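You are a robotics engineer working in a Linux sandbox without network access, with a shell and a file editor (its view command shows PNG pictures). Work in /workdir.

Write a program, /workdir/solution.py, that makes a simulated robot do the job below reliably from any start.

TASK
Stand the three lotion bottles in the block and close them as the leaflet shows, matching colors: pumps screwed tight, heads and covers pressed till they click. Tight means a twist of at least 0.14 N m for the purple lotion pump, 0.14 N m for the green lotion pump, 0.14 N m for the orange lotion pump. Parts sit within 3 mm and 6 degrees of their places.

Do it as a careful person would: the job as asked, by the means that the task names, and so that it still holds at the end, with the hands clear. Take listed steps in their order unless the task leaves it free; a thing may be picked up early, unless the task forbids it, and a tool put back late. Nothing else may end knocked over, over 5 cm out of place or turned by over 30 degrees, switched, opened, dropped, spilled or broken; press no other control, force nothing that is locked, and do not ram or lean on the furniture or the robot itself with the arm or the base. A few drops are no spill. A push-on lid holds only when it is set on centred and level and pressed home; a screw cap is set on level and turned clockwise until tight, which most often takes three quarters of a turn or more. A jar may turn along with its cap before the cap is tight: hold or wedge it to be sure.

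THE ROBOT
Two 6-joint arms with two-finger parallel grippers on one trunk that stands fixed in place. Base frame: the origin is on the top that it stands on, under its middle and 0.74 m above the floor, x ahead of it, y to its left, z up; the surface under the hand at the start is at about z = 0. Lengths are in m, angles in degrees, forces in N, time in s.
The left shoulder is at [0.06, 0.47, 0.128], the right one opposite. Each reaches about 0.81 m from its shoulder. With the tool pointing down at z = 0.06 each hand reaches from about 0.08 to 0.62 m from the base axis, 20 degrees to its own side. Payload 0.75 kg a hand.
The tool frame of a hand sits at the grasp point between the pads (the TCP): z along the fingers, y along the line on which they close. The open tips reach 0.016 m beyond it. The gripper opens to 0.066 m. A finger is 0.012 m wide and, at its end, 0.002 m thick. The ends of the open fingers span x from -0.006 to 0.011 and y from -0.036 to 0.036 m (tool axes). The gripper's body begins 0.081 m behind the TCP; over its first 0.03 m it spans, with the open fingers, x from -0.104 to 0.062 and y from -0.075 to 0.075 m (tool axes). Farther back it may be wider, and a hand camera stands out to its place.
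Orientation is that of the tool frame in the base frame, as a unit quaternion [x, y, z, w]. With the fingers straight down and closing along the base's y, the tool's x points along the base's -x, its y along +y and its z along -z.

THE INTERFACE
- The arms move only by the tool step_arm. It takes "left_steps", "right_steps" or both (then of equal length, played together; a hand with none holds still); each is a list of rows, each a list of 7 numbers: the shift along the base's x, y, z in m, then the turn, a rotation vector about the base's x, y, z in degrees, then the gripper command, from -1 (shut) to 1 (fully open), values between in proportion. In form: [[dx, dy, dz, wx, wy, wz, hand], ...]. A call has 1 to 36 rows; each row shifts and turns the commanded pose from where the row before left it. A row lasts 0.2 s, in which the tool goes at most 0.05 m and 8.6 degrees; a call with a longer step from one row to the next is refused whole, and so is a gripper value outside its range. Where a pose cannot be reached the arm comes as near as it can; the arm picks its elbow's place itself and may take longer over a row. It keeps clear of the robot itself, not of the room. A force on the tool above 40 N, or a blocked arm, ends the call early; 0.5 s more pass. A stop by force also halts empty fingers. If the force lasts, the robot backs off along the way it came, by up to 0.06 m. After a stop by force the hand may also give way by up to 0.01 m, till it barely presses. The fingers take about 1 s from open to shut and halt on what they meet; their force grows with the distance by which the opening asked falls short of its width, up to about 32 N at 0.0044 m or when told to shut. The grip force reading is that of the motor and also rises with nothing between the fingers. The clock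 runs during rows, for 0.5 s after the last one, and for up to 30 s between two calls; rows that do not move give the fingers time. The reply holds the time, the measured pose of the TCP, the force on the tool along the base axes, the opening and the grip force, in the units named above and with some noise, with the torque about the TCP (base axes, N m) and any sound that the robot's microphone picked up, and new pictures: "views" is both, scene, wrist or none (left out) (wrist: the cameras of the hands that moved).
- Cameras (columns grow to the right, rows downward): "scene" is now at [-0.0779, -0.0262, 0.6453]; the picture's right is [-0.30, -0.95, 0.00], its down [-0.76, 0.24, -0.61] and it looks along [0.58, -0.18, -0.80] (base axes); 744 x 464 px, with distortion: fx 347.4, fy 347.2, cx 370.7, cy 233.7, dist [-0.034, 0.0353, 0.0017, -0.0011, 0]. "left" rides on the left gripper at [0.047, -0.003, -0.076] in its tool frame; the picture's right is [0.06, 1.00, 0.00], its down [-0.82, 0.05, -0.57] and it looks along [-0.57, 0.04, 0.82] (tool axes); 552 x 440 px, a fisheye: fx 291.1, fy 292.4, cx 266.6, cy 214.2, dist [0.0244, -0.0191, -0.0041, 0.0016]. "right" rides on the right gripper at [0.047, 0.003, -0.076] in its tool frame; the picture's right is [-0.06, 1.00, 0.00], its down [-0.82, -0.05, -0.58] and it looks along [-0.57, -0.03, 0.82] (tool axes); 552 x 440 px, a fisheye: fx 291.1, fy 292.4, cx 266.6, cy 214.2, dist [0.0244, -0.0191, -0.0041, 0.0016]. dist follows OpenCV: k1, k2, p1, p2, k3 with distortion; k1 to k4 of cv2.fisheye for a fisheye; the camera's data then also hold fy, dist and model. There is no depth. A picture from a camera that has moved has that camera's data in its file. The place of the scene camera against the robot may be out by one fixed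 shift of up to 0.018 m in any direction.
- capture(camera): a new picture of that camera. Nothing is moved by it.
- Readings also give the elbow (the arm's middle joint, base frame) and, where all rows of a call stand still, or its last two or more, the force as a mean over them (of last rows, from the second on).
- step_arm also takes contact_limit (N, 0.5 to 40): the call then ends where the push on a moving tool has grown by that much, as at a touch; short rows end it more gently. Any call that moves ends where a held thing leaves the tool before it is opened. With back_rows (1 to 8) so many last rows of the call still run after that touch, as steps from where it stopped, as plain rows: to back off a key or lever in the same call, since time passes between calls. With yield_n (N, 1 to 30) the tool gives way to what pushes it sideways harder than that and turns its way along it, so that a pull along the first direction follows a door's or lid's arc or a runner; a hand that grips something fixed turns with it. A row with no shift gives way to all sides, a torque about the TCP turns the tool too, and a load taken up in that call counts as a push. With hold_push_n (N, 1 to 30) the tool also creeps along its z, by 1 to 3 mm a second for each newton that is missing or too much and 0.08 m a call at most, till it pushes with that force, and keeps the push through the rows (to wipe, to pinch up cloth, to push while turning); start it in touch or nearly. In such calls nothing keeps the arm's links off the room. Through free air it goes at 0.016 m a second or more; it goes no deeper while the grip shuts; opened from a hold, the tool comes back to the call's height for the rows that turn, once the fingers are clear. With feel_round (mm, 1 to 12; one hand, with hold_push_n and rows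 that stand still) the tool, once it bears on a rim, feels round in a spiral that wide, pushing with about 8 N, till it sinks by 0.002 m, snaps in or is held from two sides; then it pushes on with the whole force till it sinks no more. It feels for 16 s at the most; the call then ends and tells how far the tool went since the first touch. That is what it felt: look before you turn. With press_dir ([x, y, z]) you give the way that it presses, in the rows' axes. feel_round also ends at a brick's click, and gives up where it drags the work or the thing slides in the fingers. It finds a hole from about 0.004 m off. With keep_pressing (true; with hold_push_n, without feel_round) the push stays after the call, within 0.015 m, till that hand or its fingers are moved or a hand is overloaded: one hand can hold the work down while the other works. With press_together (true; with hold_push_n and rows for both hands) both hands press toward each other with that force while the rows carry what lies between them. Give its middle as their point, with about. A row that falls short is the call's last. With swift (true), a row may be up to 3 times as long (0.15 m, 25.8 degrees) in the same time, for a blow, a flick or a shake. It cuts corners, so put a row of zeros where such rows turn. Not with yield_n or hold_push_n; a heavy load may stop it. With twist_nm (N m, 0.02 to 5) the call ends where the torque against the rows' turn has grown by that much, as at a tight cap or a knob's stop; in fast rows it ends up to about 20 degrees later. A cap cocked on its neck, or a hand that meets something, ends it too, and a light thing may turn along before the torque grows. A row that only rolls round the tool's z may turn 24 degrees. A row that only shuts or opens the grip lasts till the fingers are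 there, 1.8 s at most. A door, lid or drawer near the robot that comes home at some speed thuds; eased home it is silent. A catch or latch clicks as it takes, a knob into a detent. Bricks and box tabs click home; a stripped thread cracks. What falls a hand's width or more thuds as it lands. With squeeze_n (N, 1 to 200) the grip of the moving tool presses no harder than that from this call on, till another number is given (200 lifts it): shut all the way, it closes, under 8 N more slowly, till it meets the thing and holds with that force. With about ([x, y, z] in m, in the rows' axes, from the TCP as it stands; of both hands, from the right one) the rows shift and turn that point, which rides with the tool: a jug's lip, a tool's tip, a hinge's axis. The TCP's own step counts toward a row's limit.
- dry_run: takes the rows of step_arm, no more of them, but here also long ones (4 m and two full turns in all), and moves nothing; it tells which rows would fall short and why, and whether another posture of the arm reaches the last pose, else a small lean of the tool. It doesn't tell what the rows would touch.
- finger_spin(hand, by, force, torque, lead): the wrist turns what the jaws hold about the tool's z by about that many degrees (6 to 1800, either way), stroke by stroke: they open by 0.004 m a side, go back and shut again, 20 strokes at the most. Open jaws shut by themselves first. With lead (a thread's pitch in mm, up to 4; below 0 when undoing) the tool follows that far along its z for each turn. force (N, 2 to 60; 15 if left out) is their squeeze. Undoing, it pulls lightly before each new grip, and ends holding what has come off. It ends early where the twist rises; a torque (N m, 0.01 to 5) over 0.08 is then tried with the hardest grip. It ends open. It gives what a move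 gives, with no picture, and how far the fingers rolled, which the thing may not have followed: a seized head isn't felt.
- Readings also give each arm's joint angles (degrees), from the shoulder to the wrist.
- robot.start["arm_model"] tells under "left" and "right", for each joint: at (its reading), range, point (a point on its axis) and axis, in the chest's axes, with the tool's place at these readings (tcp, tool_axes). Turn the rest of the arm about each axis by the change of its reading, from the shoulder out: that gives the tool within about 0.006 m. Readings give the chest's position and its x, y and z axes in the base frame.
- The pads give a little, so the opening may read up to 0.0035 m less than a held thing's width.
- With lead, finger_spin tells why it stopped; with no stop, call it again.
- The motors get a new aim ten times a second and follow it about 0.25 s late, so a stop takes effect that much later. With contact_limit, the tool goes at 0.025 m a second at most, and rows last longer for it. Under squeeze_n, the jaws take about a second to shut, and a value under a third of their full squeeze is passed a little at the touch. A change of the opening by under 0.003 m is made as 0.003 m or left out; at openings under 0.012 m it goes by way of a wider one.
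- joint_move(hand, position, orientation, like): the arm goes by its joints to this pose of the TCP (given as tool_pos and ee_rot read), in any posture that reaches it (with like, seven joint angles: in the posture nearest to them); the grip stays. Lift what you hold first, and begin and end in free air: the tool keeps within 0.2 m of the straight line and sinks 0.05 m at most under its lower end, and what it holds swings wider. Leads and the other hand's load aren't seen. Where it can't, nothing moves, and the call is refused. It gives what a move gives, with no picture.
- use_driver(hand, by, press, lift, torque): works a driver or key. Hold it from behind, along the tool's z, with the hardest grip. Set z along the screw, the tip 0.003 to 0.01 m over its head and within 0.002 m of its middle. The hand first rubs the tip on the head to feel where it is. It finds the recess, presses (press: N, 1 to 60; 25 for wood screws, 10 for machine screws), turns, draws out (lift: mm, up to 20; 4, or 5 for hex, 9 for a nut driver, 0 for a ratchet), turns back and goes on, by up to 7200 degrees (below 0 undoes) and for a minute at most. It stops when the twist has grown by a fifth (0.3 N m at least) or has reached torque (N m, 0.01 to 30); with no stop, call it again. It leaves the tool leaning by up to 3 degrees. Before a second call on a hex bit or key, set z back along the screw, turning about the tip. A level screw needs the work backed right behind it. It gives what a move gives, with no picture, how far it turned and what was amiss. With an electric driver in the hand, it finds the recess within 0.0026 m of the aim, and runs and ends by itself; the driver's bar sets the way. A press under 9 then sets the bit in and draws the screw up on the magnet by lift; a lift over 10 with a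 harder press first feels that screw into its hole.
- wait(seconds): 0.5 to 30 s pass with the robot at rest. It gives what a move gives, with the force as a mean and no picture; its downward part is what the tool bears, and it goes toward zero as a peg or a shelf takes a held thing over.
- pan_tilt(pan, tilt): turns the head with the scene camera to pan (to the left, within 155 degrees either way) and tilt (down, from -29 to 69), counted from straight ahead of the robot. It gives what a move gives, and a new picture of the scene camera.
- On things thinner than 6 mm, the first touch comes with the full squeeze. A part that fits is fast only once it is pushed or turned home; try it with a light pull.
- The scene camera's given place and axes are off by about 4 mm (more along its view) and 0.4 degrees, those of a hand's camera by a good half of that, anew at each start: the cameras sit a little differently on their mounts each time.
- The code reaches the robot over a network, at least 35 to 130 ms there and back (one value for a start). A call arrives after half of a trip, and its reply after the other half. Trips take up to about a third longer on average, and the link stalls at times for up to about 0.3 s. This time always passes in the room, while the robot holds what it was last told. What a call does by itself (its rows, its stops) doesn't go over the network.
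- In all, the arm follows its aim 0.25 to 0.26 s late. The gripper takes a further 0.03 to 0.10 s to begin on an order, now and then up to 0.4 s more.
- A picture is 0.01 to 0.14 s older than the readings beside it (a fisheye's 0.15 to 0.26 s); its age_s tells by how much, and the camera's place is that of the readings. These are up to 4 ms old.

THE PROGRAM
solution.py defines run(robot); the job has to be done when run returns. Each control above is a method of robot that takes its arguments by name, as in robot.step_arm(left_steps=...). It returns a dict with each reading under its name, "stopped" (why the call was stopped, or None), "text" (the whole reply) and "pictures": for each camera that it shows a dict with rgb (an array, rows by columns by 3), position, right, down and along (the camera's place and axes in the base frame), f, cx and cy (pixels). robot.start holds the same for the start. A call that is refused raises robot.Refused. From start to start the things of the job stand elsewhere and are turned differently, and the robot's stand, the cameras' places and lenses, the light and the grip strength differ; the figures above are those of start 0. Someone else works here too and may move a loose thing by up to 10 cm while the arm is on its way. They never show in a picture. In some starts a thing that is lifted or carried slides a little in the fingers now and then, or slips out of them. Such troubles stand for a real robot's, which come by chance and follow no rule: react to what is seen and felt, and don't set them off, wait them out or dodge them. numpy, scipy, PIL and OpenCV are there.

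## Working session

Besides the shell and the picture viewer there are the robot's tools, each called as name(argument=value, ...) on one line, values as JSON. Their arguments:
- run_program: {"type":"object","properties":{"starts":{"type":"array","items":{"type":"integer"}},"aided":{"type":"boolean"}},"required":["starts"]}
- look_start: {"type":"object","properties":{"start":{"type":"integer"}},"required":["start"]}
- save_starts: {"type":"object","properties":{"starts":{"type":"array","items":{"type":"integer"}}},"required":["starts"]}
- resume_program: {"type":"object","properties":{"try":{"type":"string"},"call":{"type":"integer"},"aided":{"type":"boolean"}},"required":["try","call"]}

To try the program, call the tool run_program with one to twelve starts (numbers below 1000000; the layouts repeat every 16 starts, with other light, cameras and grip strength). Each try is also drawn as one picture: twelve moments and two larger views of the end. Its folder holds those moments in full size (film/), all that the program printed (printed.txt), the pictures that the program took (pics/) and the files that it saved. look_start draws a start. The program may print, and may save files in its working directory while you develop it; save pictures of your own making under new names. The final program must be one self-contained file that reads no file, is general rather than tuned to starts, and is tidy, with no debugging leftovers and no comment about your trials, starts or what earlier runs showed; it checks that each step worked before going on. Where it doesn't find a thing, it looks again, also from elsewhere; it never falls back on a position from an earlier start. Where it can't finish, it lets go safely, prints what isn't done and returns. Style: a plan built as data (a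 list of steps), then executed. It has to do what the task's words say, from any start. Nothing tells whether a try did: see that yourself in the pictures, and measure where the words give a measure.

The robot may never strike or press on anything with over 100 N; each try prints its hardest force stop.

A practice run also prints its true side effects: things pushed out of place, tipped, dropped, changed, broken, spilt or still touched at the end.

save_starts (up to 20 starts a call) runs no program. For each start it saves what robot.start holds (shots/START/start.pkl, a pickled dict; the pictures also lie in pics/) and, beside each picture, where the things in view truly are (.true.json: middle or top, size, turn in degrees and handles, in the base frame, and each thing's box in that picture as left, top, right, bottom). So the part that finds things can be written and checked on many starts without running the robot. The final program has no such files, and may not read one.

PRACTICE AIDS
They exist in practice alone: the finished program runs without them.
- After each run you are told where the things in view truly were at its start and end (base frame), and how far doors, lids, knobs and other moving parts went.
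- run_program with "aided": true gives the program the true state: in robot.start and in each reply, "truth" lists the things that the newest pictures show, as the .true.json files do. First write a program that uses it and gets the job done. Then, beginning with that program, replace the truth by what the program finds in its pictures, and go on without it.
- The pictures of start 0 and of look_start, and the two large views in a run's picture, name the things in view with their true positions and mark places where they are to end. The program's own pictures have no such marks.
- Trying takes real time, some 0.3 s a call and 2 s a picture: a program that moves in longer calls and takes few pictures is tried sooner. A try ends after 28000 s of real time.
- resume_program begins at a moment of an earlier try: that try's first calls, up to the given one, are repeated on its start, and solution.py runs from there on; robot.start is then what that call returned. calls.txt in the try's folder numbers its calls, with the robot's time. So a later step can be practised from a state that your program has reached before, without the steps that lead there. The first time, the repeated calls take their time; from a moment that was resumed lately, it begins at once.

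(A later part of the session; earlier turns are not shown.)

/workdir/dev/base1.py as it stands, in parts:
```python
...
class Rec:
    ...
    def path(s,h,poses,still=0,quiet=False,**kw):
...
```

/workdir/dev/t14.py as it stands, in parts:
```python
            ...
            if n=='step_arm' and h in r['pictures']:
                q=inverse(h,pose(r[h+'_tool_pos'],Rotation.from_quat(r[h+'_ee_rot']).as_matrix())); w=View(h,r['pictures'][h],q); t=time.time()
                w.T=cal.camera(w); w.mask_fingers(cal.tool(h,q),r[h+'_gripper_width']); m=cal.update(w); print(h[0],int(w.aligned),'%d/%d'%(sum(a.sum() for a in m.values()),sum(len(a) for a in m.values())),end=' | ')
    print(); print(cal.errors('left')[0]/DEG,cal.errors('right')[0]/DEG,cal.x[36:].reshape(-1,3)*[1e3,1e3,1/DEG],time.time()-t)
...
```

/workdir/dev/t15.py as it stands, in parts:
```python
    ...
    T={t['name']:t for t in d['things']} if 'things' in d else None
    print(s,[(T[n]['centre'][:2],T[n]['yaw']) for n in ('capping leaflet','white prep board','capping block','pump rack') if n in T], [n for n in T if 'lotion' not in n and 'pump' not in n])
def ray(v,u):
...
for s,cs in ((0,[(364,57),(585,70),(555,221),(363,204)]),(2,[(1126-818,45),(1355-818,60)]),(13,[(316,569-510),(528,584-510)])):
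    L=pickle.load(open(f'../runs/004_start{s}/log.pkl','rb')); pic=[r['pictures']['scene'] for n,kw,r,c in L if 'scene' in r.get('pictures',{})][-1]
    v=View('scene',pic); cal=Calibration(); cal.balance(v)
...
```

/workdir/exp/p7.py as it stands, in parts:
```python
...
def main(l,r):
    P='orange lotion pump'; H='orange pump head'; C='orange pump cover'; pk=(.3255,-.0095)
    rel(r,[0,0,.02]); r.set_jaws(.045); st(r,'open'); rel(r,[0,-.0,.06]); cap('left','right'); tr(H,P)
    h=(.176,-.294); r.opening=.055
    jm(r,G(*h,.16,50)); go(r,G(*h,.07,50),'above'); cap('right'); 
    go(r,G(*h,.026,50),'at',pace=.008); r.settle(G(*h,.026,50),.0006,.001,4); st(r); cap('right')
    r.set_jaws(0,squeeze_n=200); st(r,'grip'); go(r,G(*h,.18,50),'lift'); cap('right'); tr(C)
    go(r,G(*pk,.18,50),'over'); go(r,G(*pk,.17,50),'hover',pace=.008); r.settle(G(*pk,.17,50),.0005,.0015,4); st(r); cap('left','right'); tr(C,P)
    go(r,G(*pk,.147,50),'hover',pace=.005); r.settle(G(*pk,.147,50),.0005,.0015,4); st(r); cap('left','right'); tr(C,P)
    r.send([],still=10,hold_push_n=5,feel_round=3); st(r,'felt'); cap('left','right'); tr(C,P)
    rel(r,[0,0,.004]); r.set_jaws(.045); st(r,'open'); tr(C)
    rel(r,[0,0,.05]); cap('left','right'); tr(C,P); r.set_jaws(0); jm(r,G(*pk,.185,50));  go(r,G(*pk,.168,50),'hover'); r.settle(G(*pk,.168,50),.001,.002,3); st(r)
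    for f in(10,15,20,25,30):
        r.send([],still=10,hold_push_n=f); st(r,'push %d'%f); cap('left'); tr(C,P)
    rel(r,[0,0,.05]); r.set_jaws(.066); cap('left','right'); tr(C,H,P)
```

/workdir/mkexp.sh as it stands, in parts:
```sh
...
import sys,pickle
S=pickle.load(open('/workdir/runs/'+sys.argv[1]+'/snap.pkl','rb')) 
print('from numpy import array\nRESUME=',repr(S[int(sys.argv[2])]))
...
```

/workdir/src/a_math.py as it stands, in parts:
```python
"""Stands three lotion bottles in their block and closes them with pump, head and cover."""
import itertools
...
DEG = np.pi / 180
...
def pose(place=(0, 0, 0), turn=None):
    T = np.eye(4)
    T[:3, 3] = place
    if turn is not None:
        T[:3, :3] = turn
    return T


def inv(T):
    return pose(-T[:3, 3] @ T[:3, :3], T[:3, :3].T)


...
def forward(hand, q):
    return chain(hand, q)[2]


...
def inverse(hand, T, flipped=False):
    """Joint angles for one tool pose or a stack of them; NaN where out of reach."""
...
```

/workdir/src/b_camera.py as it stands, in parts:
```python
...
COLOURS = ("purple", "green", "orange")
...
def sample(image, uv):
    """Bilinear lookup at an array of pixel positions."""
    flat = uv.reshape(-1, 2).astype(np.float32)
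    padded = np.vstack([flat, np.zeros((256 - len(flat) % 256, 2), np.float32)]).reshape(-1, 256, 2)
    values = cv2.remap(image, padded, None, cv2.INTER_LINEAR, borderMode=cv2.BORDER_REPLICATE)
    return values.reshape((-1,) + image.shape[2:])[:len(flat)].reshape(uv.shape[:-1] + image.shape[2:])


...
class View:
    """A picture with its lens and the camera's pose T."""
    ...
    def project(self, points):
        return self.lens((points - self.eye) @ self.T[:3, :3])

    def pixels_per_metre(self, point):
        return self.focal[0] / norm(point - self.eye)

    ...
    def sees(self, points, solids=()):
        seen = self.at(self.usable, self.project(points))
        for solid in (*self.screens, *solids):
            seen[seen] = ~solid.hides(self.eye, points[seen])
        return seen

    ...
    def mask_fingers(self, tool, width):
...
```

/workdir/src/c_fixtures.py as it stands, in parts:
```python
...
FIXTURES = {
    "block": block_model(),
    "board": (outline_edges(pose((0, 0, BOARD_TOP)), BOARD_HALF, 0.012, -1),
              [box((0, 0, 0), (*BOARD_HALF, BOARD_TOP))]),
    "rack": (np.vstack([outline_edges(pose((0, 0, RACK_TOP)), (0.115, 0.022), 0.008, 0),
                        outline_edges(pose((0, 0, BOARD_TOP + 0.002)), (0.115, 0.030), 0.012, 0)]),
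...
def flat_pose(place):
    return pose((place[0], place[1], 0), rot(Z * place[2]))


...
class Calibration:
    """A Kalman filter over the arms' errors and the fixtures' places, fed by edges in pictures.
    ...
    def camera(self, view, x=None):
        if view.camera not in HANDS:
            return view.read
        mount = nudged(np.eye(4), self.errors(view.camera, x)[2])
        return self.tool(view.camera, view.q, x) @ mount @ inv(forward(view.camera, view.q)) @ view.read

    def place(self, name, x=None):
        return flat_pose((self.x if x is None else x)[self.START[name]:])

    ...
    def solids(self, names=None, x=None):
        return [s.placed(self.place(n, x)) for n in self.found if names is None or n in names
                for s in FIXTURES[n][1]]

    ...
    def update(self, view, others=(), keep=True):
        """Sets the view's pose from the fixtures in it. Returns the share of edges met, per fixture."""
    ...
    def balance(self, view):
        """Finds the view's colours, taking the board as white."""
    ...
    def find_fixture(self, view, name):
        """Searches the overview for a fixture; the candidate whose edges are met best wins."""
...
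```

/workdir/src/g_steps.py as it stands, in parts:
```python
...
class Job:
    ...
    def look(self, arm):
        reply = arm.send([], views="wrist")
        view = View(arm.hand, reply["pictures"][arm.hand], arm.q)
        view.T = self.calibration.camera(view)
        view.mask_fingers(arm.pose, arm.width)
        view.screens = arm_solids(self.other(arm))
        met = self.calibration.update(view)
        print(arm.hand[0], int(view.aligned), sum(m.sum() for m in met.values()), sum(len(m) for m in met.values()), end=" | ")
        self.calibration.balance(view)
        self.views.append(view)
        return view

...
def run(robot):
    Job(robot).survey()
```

View /workdir/tmp/m1.png

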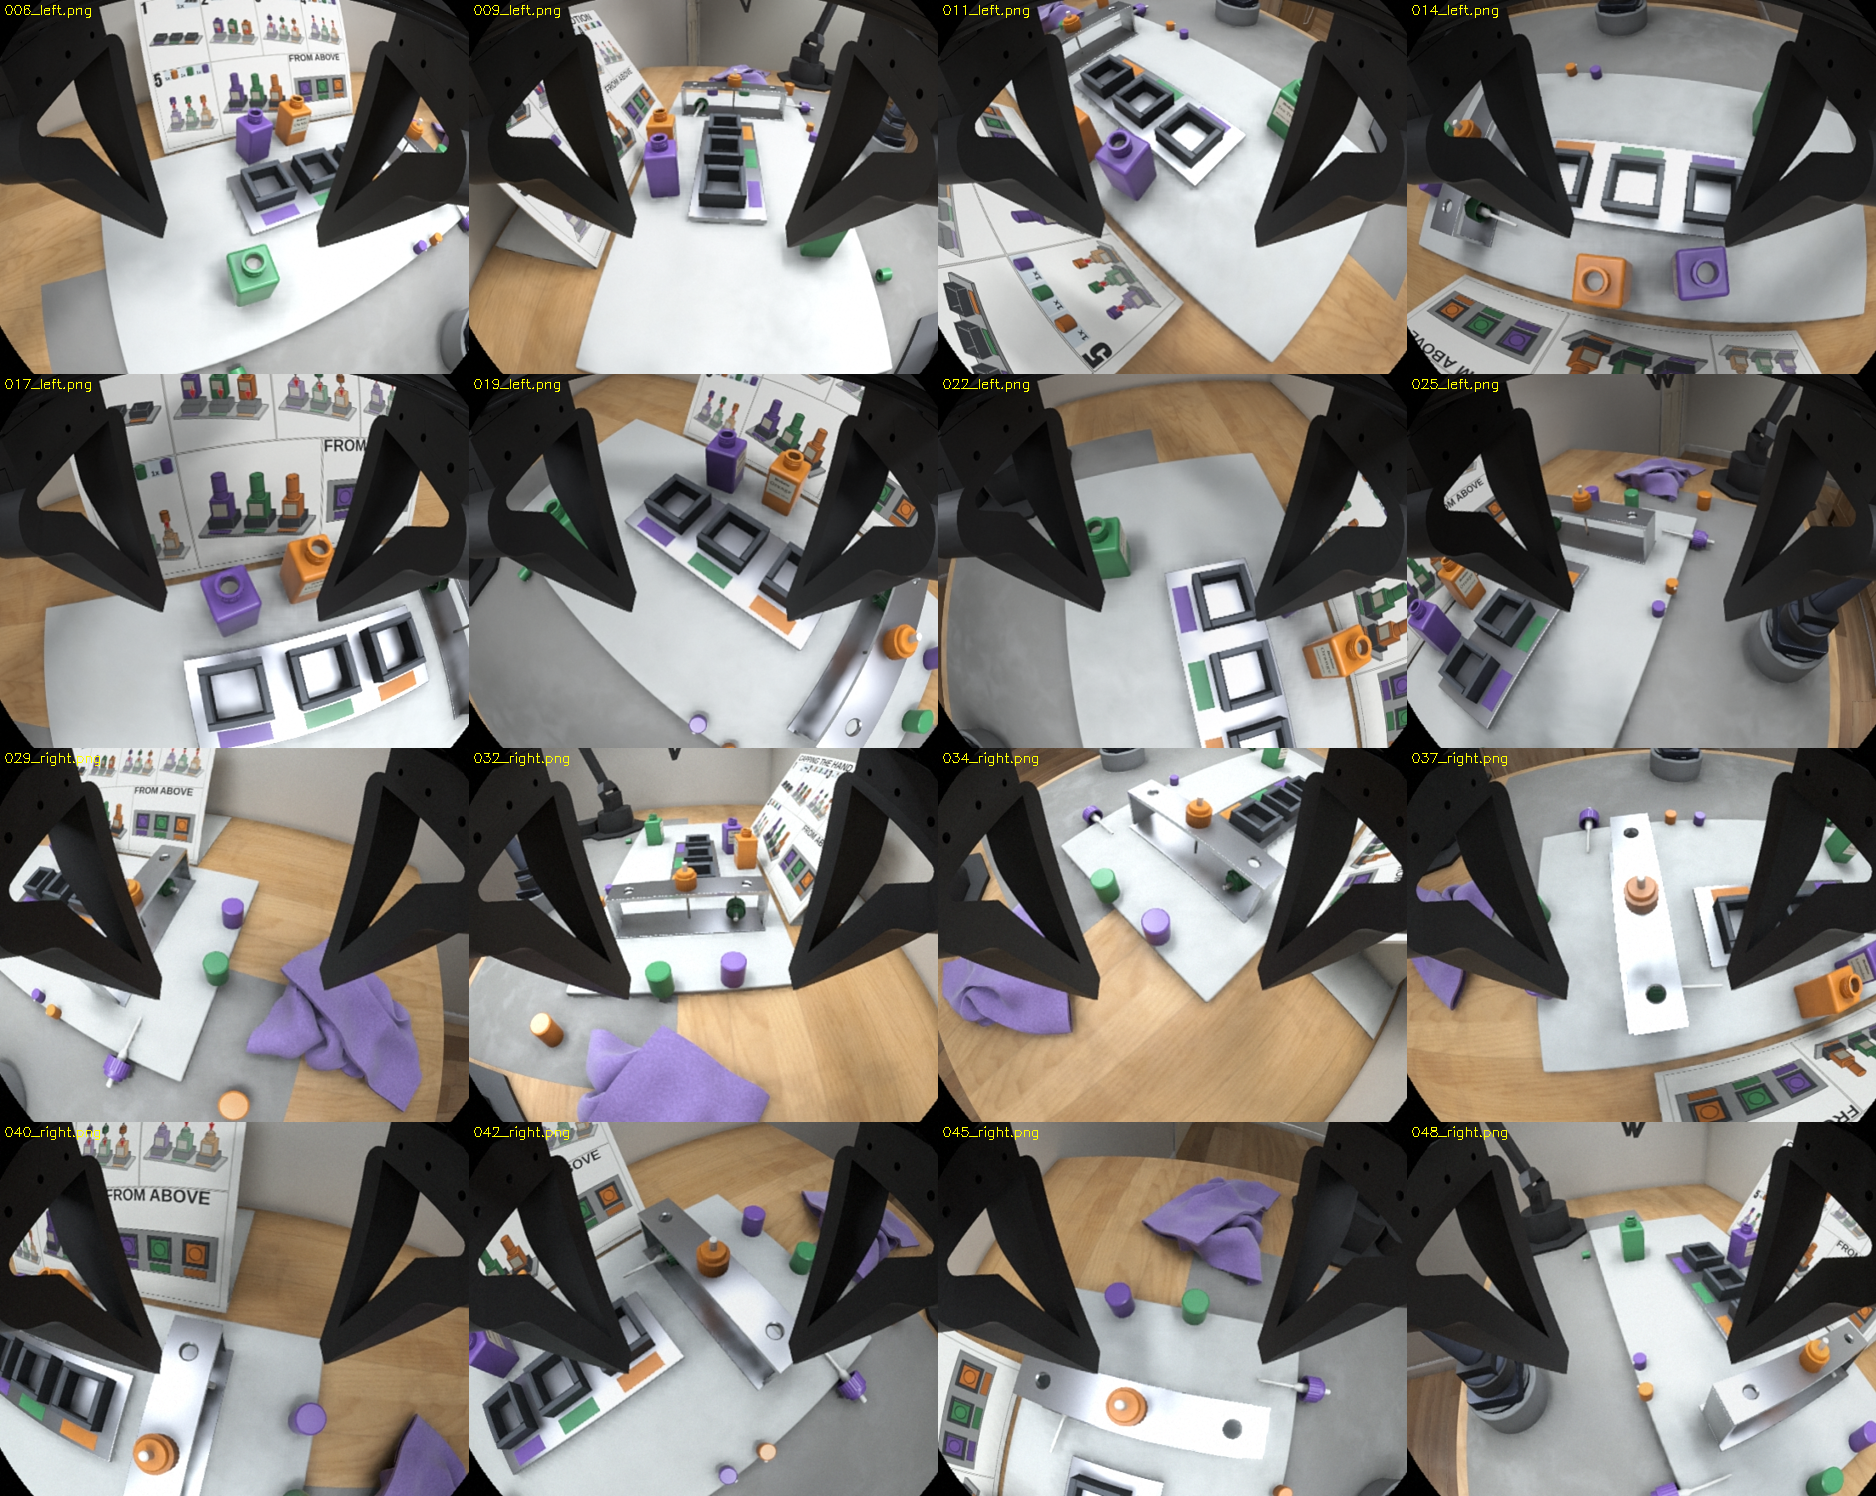

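```bash
cd /workdir/dev && cat > lib.py <<'E'
import sys,os,pickle,json,time,glob,io,contextlib,copy
for f in sorted(glob.glob('/workdir/src/[a-g]_*.py')): exec(compile(open(f).read(),f,'exec'),globals())
np.set_printoptions(precision=2,suppress=True,linewidth=200)
class End(BaseException): pass
class Replay:
    class Refused(Exception): pass
    def __init__(s,run,stop=10**9):
        s.dir=run if run[0]=='/' else '/workdir/runs/'+run; s.log=pickle.load(open(s.dir+'/log.pkl','rb')); s.i=0; s.stop=stop
        files={c:sorted(glob.glob(s.dir+f'/pics/*_{c}.png'),key=lambda f:int(os.path.basename(f).split('_')[0])) for c in('left','right','scene')}
        for n,kw,r in s.log:
            for c,p in r.get('pictures',{}).items(): p['file']=files[c].pop(0)
        s.start=s.load(s.log[0][2]); s.truth={}; s.note(s.start)
    def note(s,r):
        for t in r.get('truth') or []: s.truth[t['name']]=t
    def load(s,r):
        r=dict(r); r['pictures']={c:{**p,'rgb':cv2.imread(p['file'])[:,:,::-1].copy()} for c,p in r['pictures'].items()}; return r
    def __getattr__(s,name):
        if name.startswith('__'): raise AttributeError(name)
        def f(**kw):
            s.i+=1
            if s.i>=len(s.log) or s.i>s.stop: raise End('end')
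            n,k,r=s.log[s.i]
            if n!=name or set(k)!=set(kw): raise End(f'diverged at {s.i}: {n} {list(k)} vs {name} {list(kw)}')
            if 'refused' in r: raise s.Refused(r['refused'])
            s.note(r); return s.load(r)
        return f
def survey_run(s): return glob.glob(f'/workdir/runs/01[89]_start{s}')[0]
def survey_views(s):
    """calibration, views and truth from the recorded survey"""
    R=Replay(survey_run(s)); cache=f'/workdir/tmp/cal{s}.pkl'; views=[]
    for n,kw,r in R.log[1:]:
        R.note(r)
        for c,p in R.load(r)['pictures'].items():
            q=None if c=='scene' else inverse(c,pose(r[c+'_tool_pos'],Rotation.from_quat(r[c+'_ee_rot']).as_matrix()))
            v=View(c,p,q); views.append(v)
            if q is not None: v.mask_fingers(forward(c,q),r[c+'_gripper_width'])
    cal=Calibration()
    if not os.path.exists(cache):
        cal.balance(views[0])
        for n in FIXTURES: cal.find_fixture(views[0],n)
        for v in views[1:]: cal.update(v)
        for v in views: cal.update(v,keep=False)
        pickle.dump((cal.x,cal.P,cal.found,[(v.T,v.aligned) for v in views]),open(cache,'wb'))
    cal.x,cal.P,cal.found,Ts=pickle.load(open(cache,'rb'))
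    for v,(T,a) in zip(views,Ts): v.T,v.aligned=T,a; cal.balance(v)
    t=R.truth['capping block']; M=cal.place('block')@inv(flat_pose((*t['centre'][:2],(t['yaw']+90)*DEG)))
    b=R.truth['white prep board']; shift=cal.place('board')[:3,3]-[*b['centre'][:2],0]
    truth={n:{**t,'c':np.array(t['centre'])+shift} for n,t in R.truth.items()}
    return cal,views,truth
def tname(colour,kind): return colour+{'bottle':' lotion bottle','pump':' lotion pump','head':' pump head','cover':' pump cover'}[kind]
def crop(v,p,half=.035,size=140,img=None):
    u=v.project(np.array(p,float)); k=size/(2*half*v.pixels_per_metre(np.array(p,float)))
    M=np.array([[k,0,size/2-k*u[0]],[0,k,size/2-k*u[1]]]); img=v.image[:,:,::-1].astype(np.uint8) if img is None else img
    return cv2.warpAffine(img,M,(size,size),flags=cv2.INTER_CUBIC),lambda P:v.project(P)@M[:,:2].T+M[:,2]
def sheet(rows,out='/workdir/tmp/m1.png'):
    w=max(sum(a.shape[1] for a in r) for r in rows if r)
    cv2.imwrite(out,np.vstack([np.pad(np.hstack(r),((0,2),(0,w-sum(a.shape[1] for a in r)),(0,0))) for r in rows if r]))
def text(a,t,y=12): cv2.putText(a,str(t),(2,y),0,.4,(0,0,0),3); cv2.putText(a,str(t),(2,y),0,.4,(0,255,255),1); return a
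E
cat > t17.py <<'E'
from lib import *
H={}
for s in range(16):
    cal,views,truth=survey_views(s); sol=cal.solids(['rack','block'])
    print(s,(cal.place('board')[:2,3]-truth['white prep board']['centre'][:2])*1e3,sum(v.aligned for v in views),cal.white['left'],cal.white['right'],cal.white['scene'],'leaflet',cal.x[-3:]*[1e3,1e3,1/DEG])
    for v in views:
        hsv=cv2.cvtColor(v.image/cal.white[v.camera].astype(np.float32),cv2.COLOR_RGB2HSV)
        for c in COLOURS:
            for k in('cover','head','bottle'):
                t=truth[tname(c,k)]; P=t['c']+np.random.uniform(-1,1,(30,3))*{'cover':.007,'head':.003,'bottle':.012}[k]; P=P[v.sees(P,sol)]
                H.setdefault(c,[]).append(sample(hsv,v.project(P)))
        P=np.c_[np.random.uniform(.42,.5,100),np.random.uniform(-.5,-.38,100),np.zeros(100)]; P=P[v.sees(P,sol)]; H.setdefault('wood',[]).append(sample(hsv,v.project(P)))
        P=truth['guest towel']['c']+np.random.uniform(-1,1,(30,3))*[.04,.04,0]; P=P[v.sees(P,sol)]; H.setdefault('towel',[]).append(sample(hsv,v.project(P)))
pickle.dump(H,open('../tmp/H.pkl','wb'))
im=[]
for k,a in H.items():
    a=np.vstack(a); b=a[a[:,1]>.15]; print(k,len(a),'h',np.percentile(b[:,0],[5,25,50,75,95]),'s',np.percentile(a[:,1],[5,15,25,50,75,95,99]),'v',np.percentile(a[:,2],[5,50,95]))
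    m=np.median(b[:,0]); h=np.histogram2d(1-a[:,1],a[:,0],[50,40],[[0,1],[m-20,m+20]])[0]; im.append(text(cv2.applyColorMap(cv2.resize((255*(h/h.max())**.4).astype(np.uint8),None,fx=7,fy=7,interpolation=0),cv2.COLORMAP_JET),'%s %.0f+-20'%(k,m)))
sheet([im])
E
time python3 t17.py
```

```text
0 [4.01 1.07] 17 [0.97 1.01 1.02] [0.97 1.02 1.01] [0.97 1.01 1.02] leaflet [525. -15.   3.]
1 [2.55 3.75] 17 [0.98 1.   1.02] [0.93 1.01 1.05] [0.95 1.01 1.04] leaflet [520.  65.   1.]
2 [-0.98 -0.57] 17 [0.98 1.   1.02] [0.98 1.01 1.01] [0.96 1.01 1.03] leaflet [510.  90.   1.]
3 [ 2.64 -0.97] 17 [0.86 1.02 1.12] [0.97 1.   1.02] [0.99 1.   1.01] leaflet [525. 125.   1.]
4 [ 3.66 -6.14] 17 [0.95 1.   1.05] [0.95 1.01 1.04] [0.93 1.01 1.06] leaflet [515. 105.   1.]
5 [ 2.41 -2.1 ] 17 [0.99 1.   1.01] [0.95 1.01 1.04] [0.97 1.01 1.02] leaflet [525. 110.  -1.]
6 [-2.08  2.77] 17 [1.   1.   1.01] [0.96 1.   1.04] [0.96 1.01 1.02] leaflet [510.  95.   1.]
7 [-0.72  1.29] 17 [0.96 1.01 1.03] [0.97 1.   1.02] [0.98 1.01 1.01] leaflet [510.  90.   1.]
8 [1.36 1.04] 17 [0.95 1.02 1.04] [1.04 1.   0.96] [0.99 1.01 1.  ] leaflet [520. 105.  -1.]
9 [5.54 2.63] 17 [0.96 1.01 1.02] [0.96 1.01 1.03] [0.97 1.   1.03] leaflet [525.  85.   1.]
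10 [-0.89  3.9 ] 17 [0.96 1.01 1.02] [0.98 1.01 1.01] [0.99 1.   1.01] leaflet [520. -15.  -1.]
11 [4.3  4.23] 17 [0.96 1.01 1.03] [0.97 1.02 1.01] [0.97 1.02 1.02] leaflet [520.  95.   1.]
12 [ 4.   -2.72] 17 [0.95 1.   1.05] [0.94 1.   1.06] [0.95 1.   1.05] leaflet [520. -15.   1.]
13 [3.46 0.51] 17 [1.01 1.01 0.98] [0.99 1.01 1.  ] [0.97 1.02 1.02] leaflet [515.  90.   1.]
14 [ 3.31 -0.87] 17 [0.95 0.99 1.05] [0.96 0.99 1.04] [0.95 1.   1.05] leaflet [515.  90.  -1.]
15 [-0.58  2.92] 17 [0.94 0.99 1.07] [0.98 0.99 1.03] [0.95 0.99 1.06] leaflet [525. 110.   1.]
purple 13983 h [260.09 261.86 262.9  263.97 267.88] s [0.19 0.34 0.38 0.42 0.45 0.49 0.58] v [ 87.41 152.42 231.8 ]
green 10830 h [132.91 137.09 138.87 140.4  142.78] s [0.25 0.35 0.38 0.42 0.45 0.49 0.55] v [ 80.23 131.27 193.22]
orange 13190 h [23.94 25.55 26.87 28.15 32.02] s [0.32 0.49 0.56 0.66 0.71 0.75 0.82] v [113.09 185.53 261.89]
wood 12342 h [28.94 30.4  31.28 31.85 32.61] s [0.39 0.41 0.42 0.43 0.46 0.49 0.51] v [134.73 175.44 210.03]
towel 2952 h [257.1  259.74 261.08 262.28 265.11] s [0.23 0.26 0.29 0.32 0.35 0.38 0.62] v [ 85.09 156.49 197.93]
real	3m1.393s
user	3m32.746s
sys	0m0.648s
```

View /workdir/tmp/m1.png

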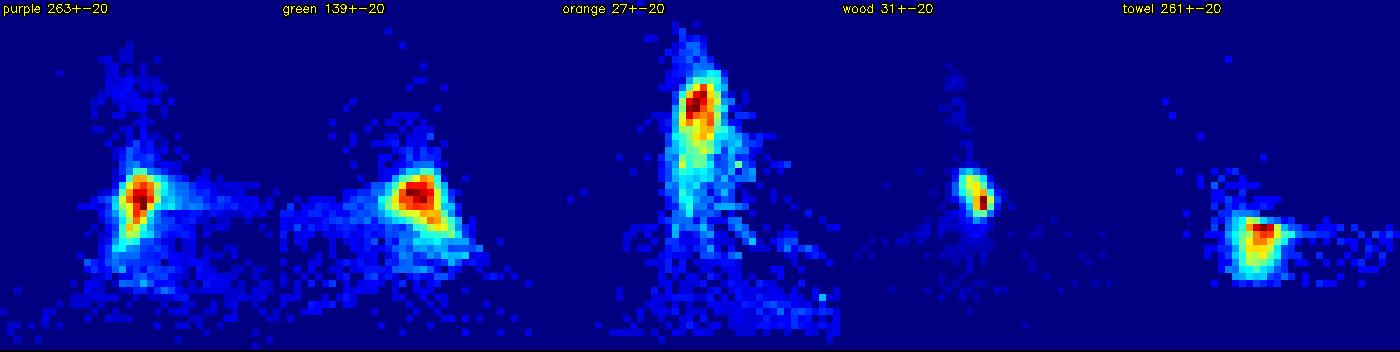

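```bash
cd /workdir/dev && cat > t18.py <<'E'
from lib import *
rows=[]
for s,c,k,h in ((0,'purple','cover',.035),(8,'green','cover',.035),(11,'orange','cover',.035),(2,'green','head',.02),(9,'green','head',.02),(14,'orange','head',.02),(3,'green','bottle',.06),(12,'purple','pump',.06),(5,'purple','pump',.06),(15,'orange','pump',.06),(1,'orange','pump',.06)):
    cal,views,truth=survey_views(s); t=truth[tname(c,k)]; p=t['c']
    vs=sorted([v for v in views if v.sees(p[None],cal.solids(['block']))[0]],key=lambda v:-v.pixels_per_metre(p))[:10]
    rows.append([text(crop(v,p,h,150)[0],f"{s} {k} t{t['tilt']} {v.camera[0]}") for v in vs])
sheet(rows)
E
python3 t18.py; python3 - <<'E'
import sys; sys.path.insert(0,'/workdir/dev')
from lib import *
for s in range(16):
    R=Replay(survey_run(s))
    for n,kw,r in R.log: R.note(r)
    print(s,[(n.split()[0][0]+n.split()[-1][0],t['tilt']) for n,t in R.truth.items() if t.get('tilt',0)>3 and not n.endswith('pump') or n.endswith('pump') and abs(t['tilt']-90)>3 and t['tilt']>3])
E
```

```text
0 [('pc', 89)]
1 []
2 [('gh', 90)]
3 [('gb', 90)]
4 [('gc', 90)]
5 [('pc', 90)]
6 [('gh', 90)]
7 [('pc', 90)]
8 [('gb', 90), ('pc', 90), ('gc', 90)]
9 [('pc', 90), ('gh', 90)]
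10 []
11 [('pc', 89), ('oc', 90)]
12 [('pp', 123), ('gh', 90)]
13 []
14 []
15 []
```

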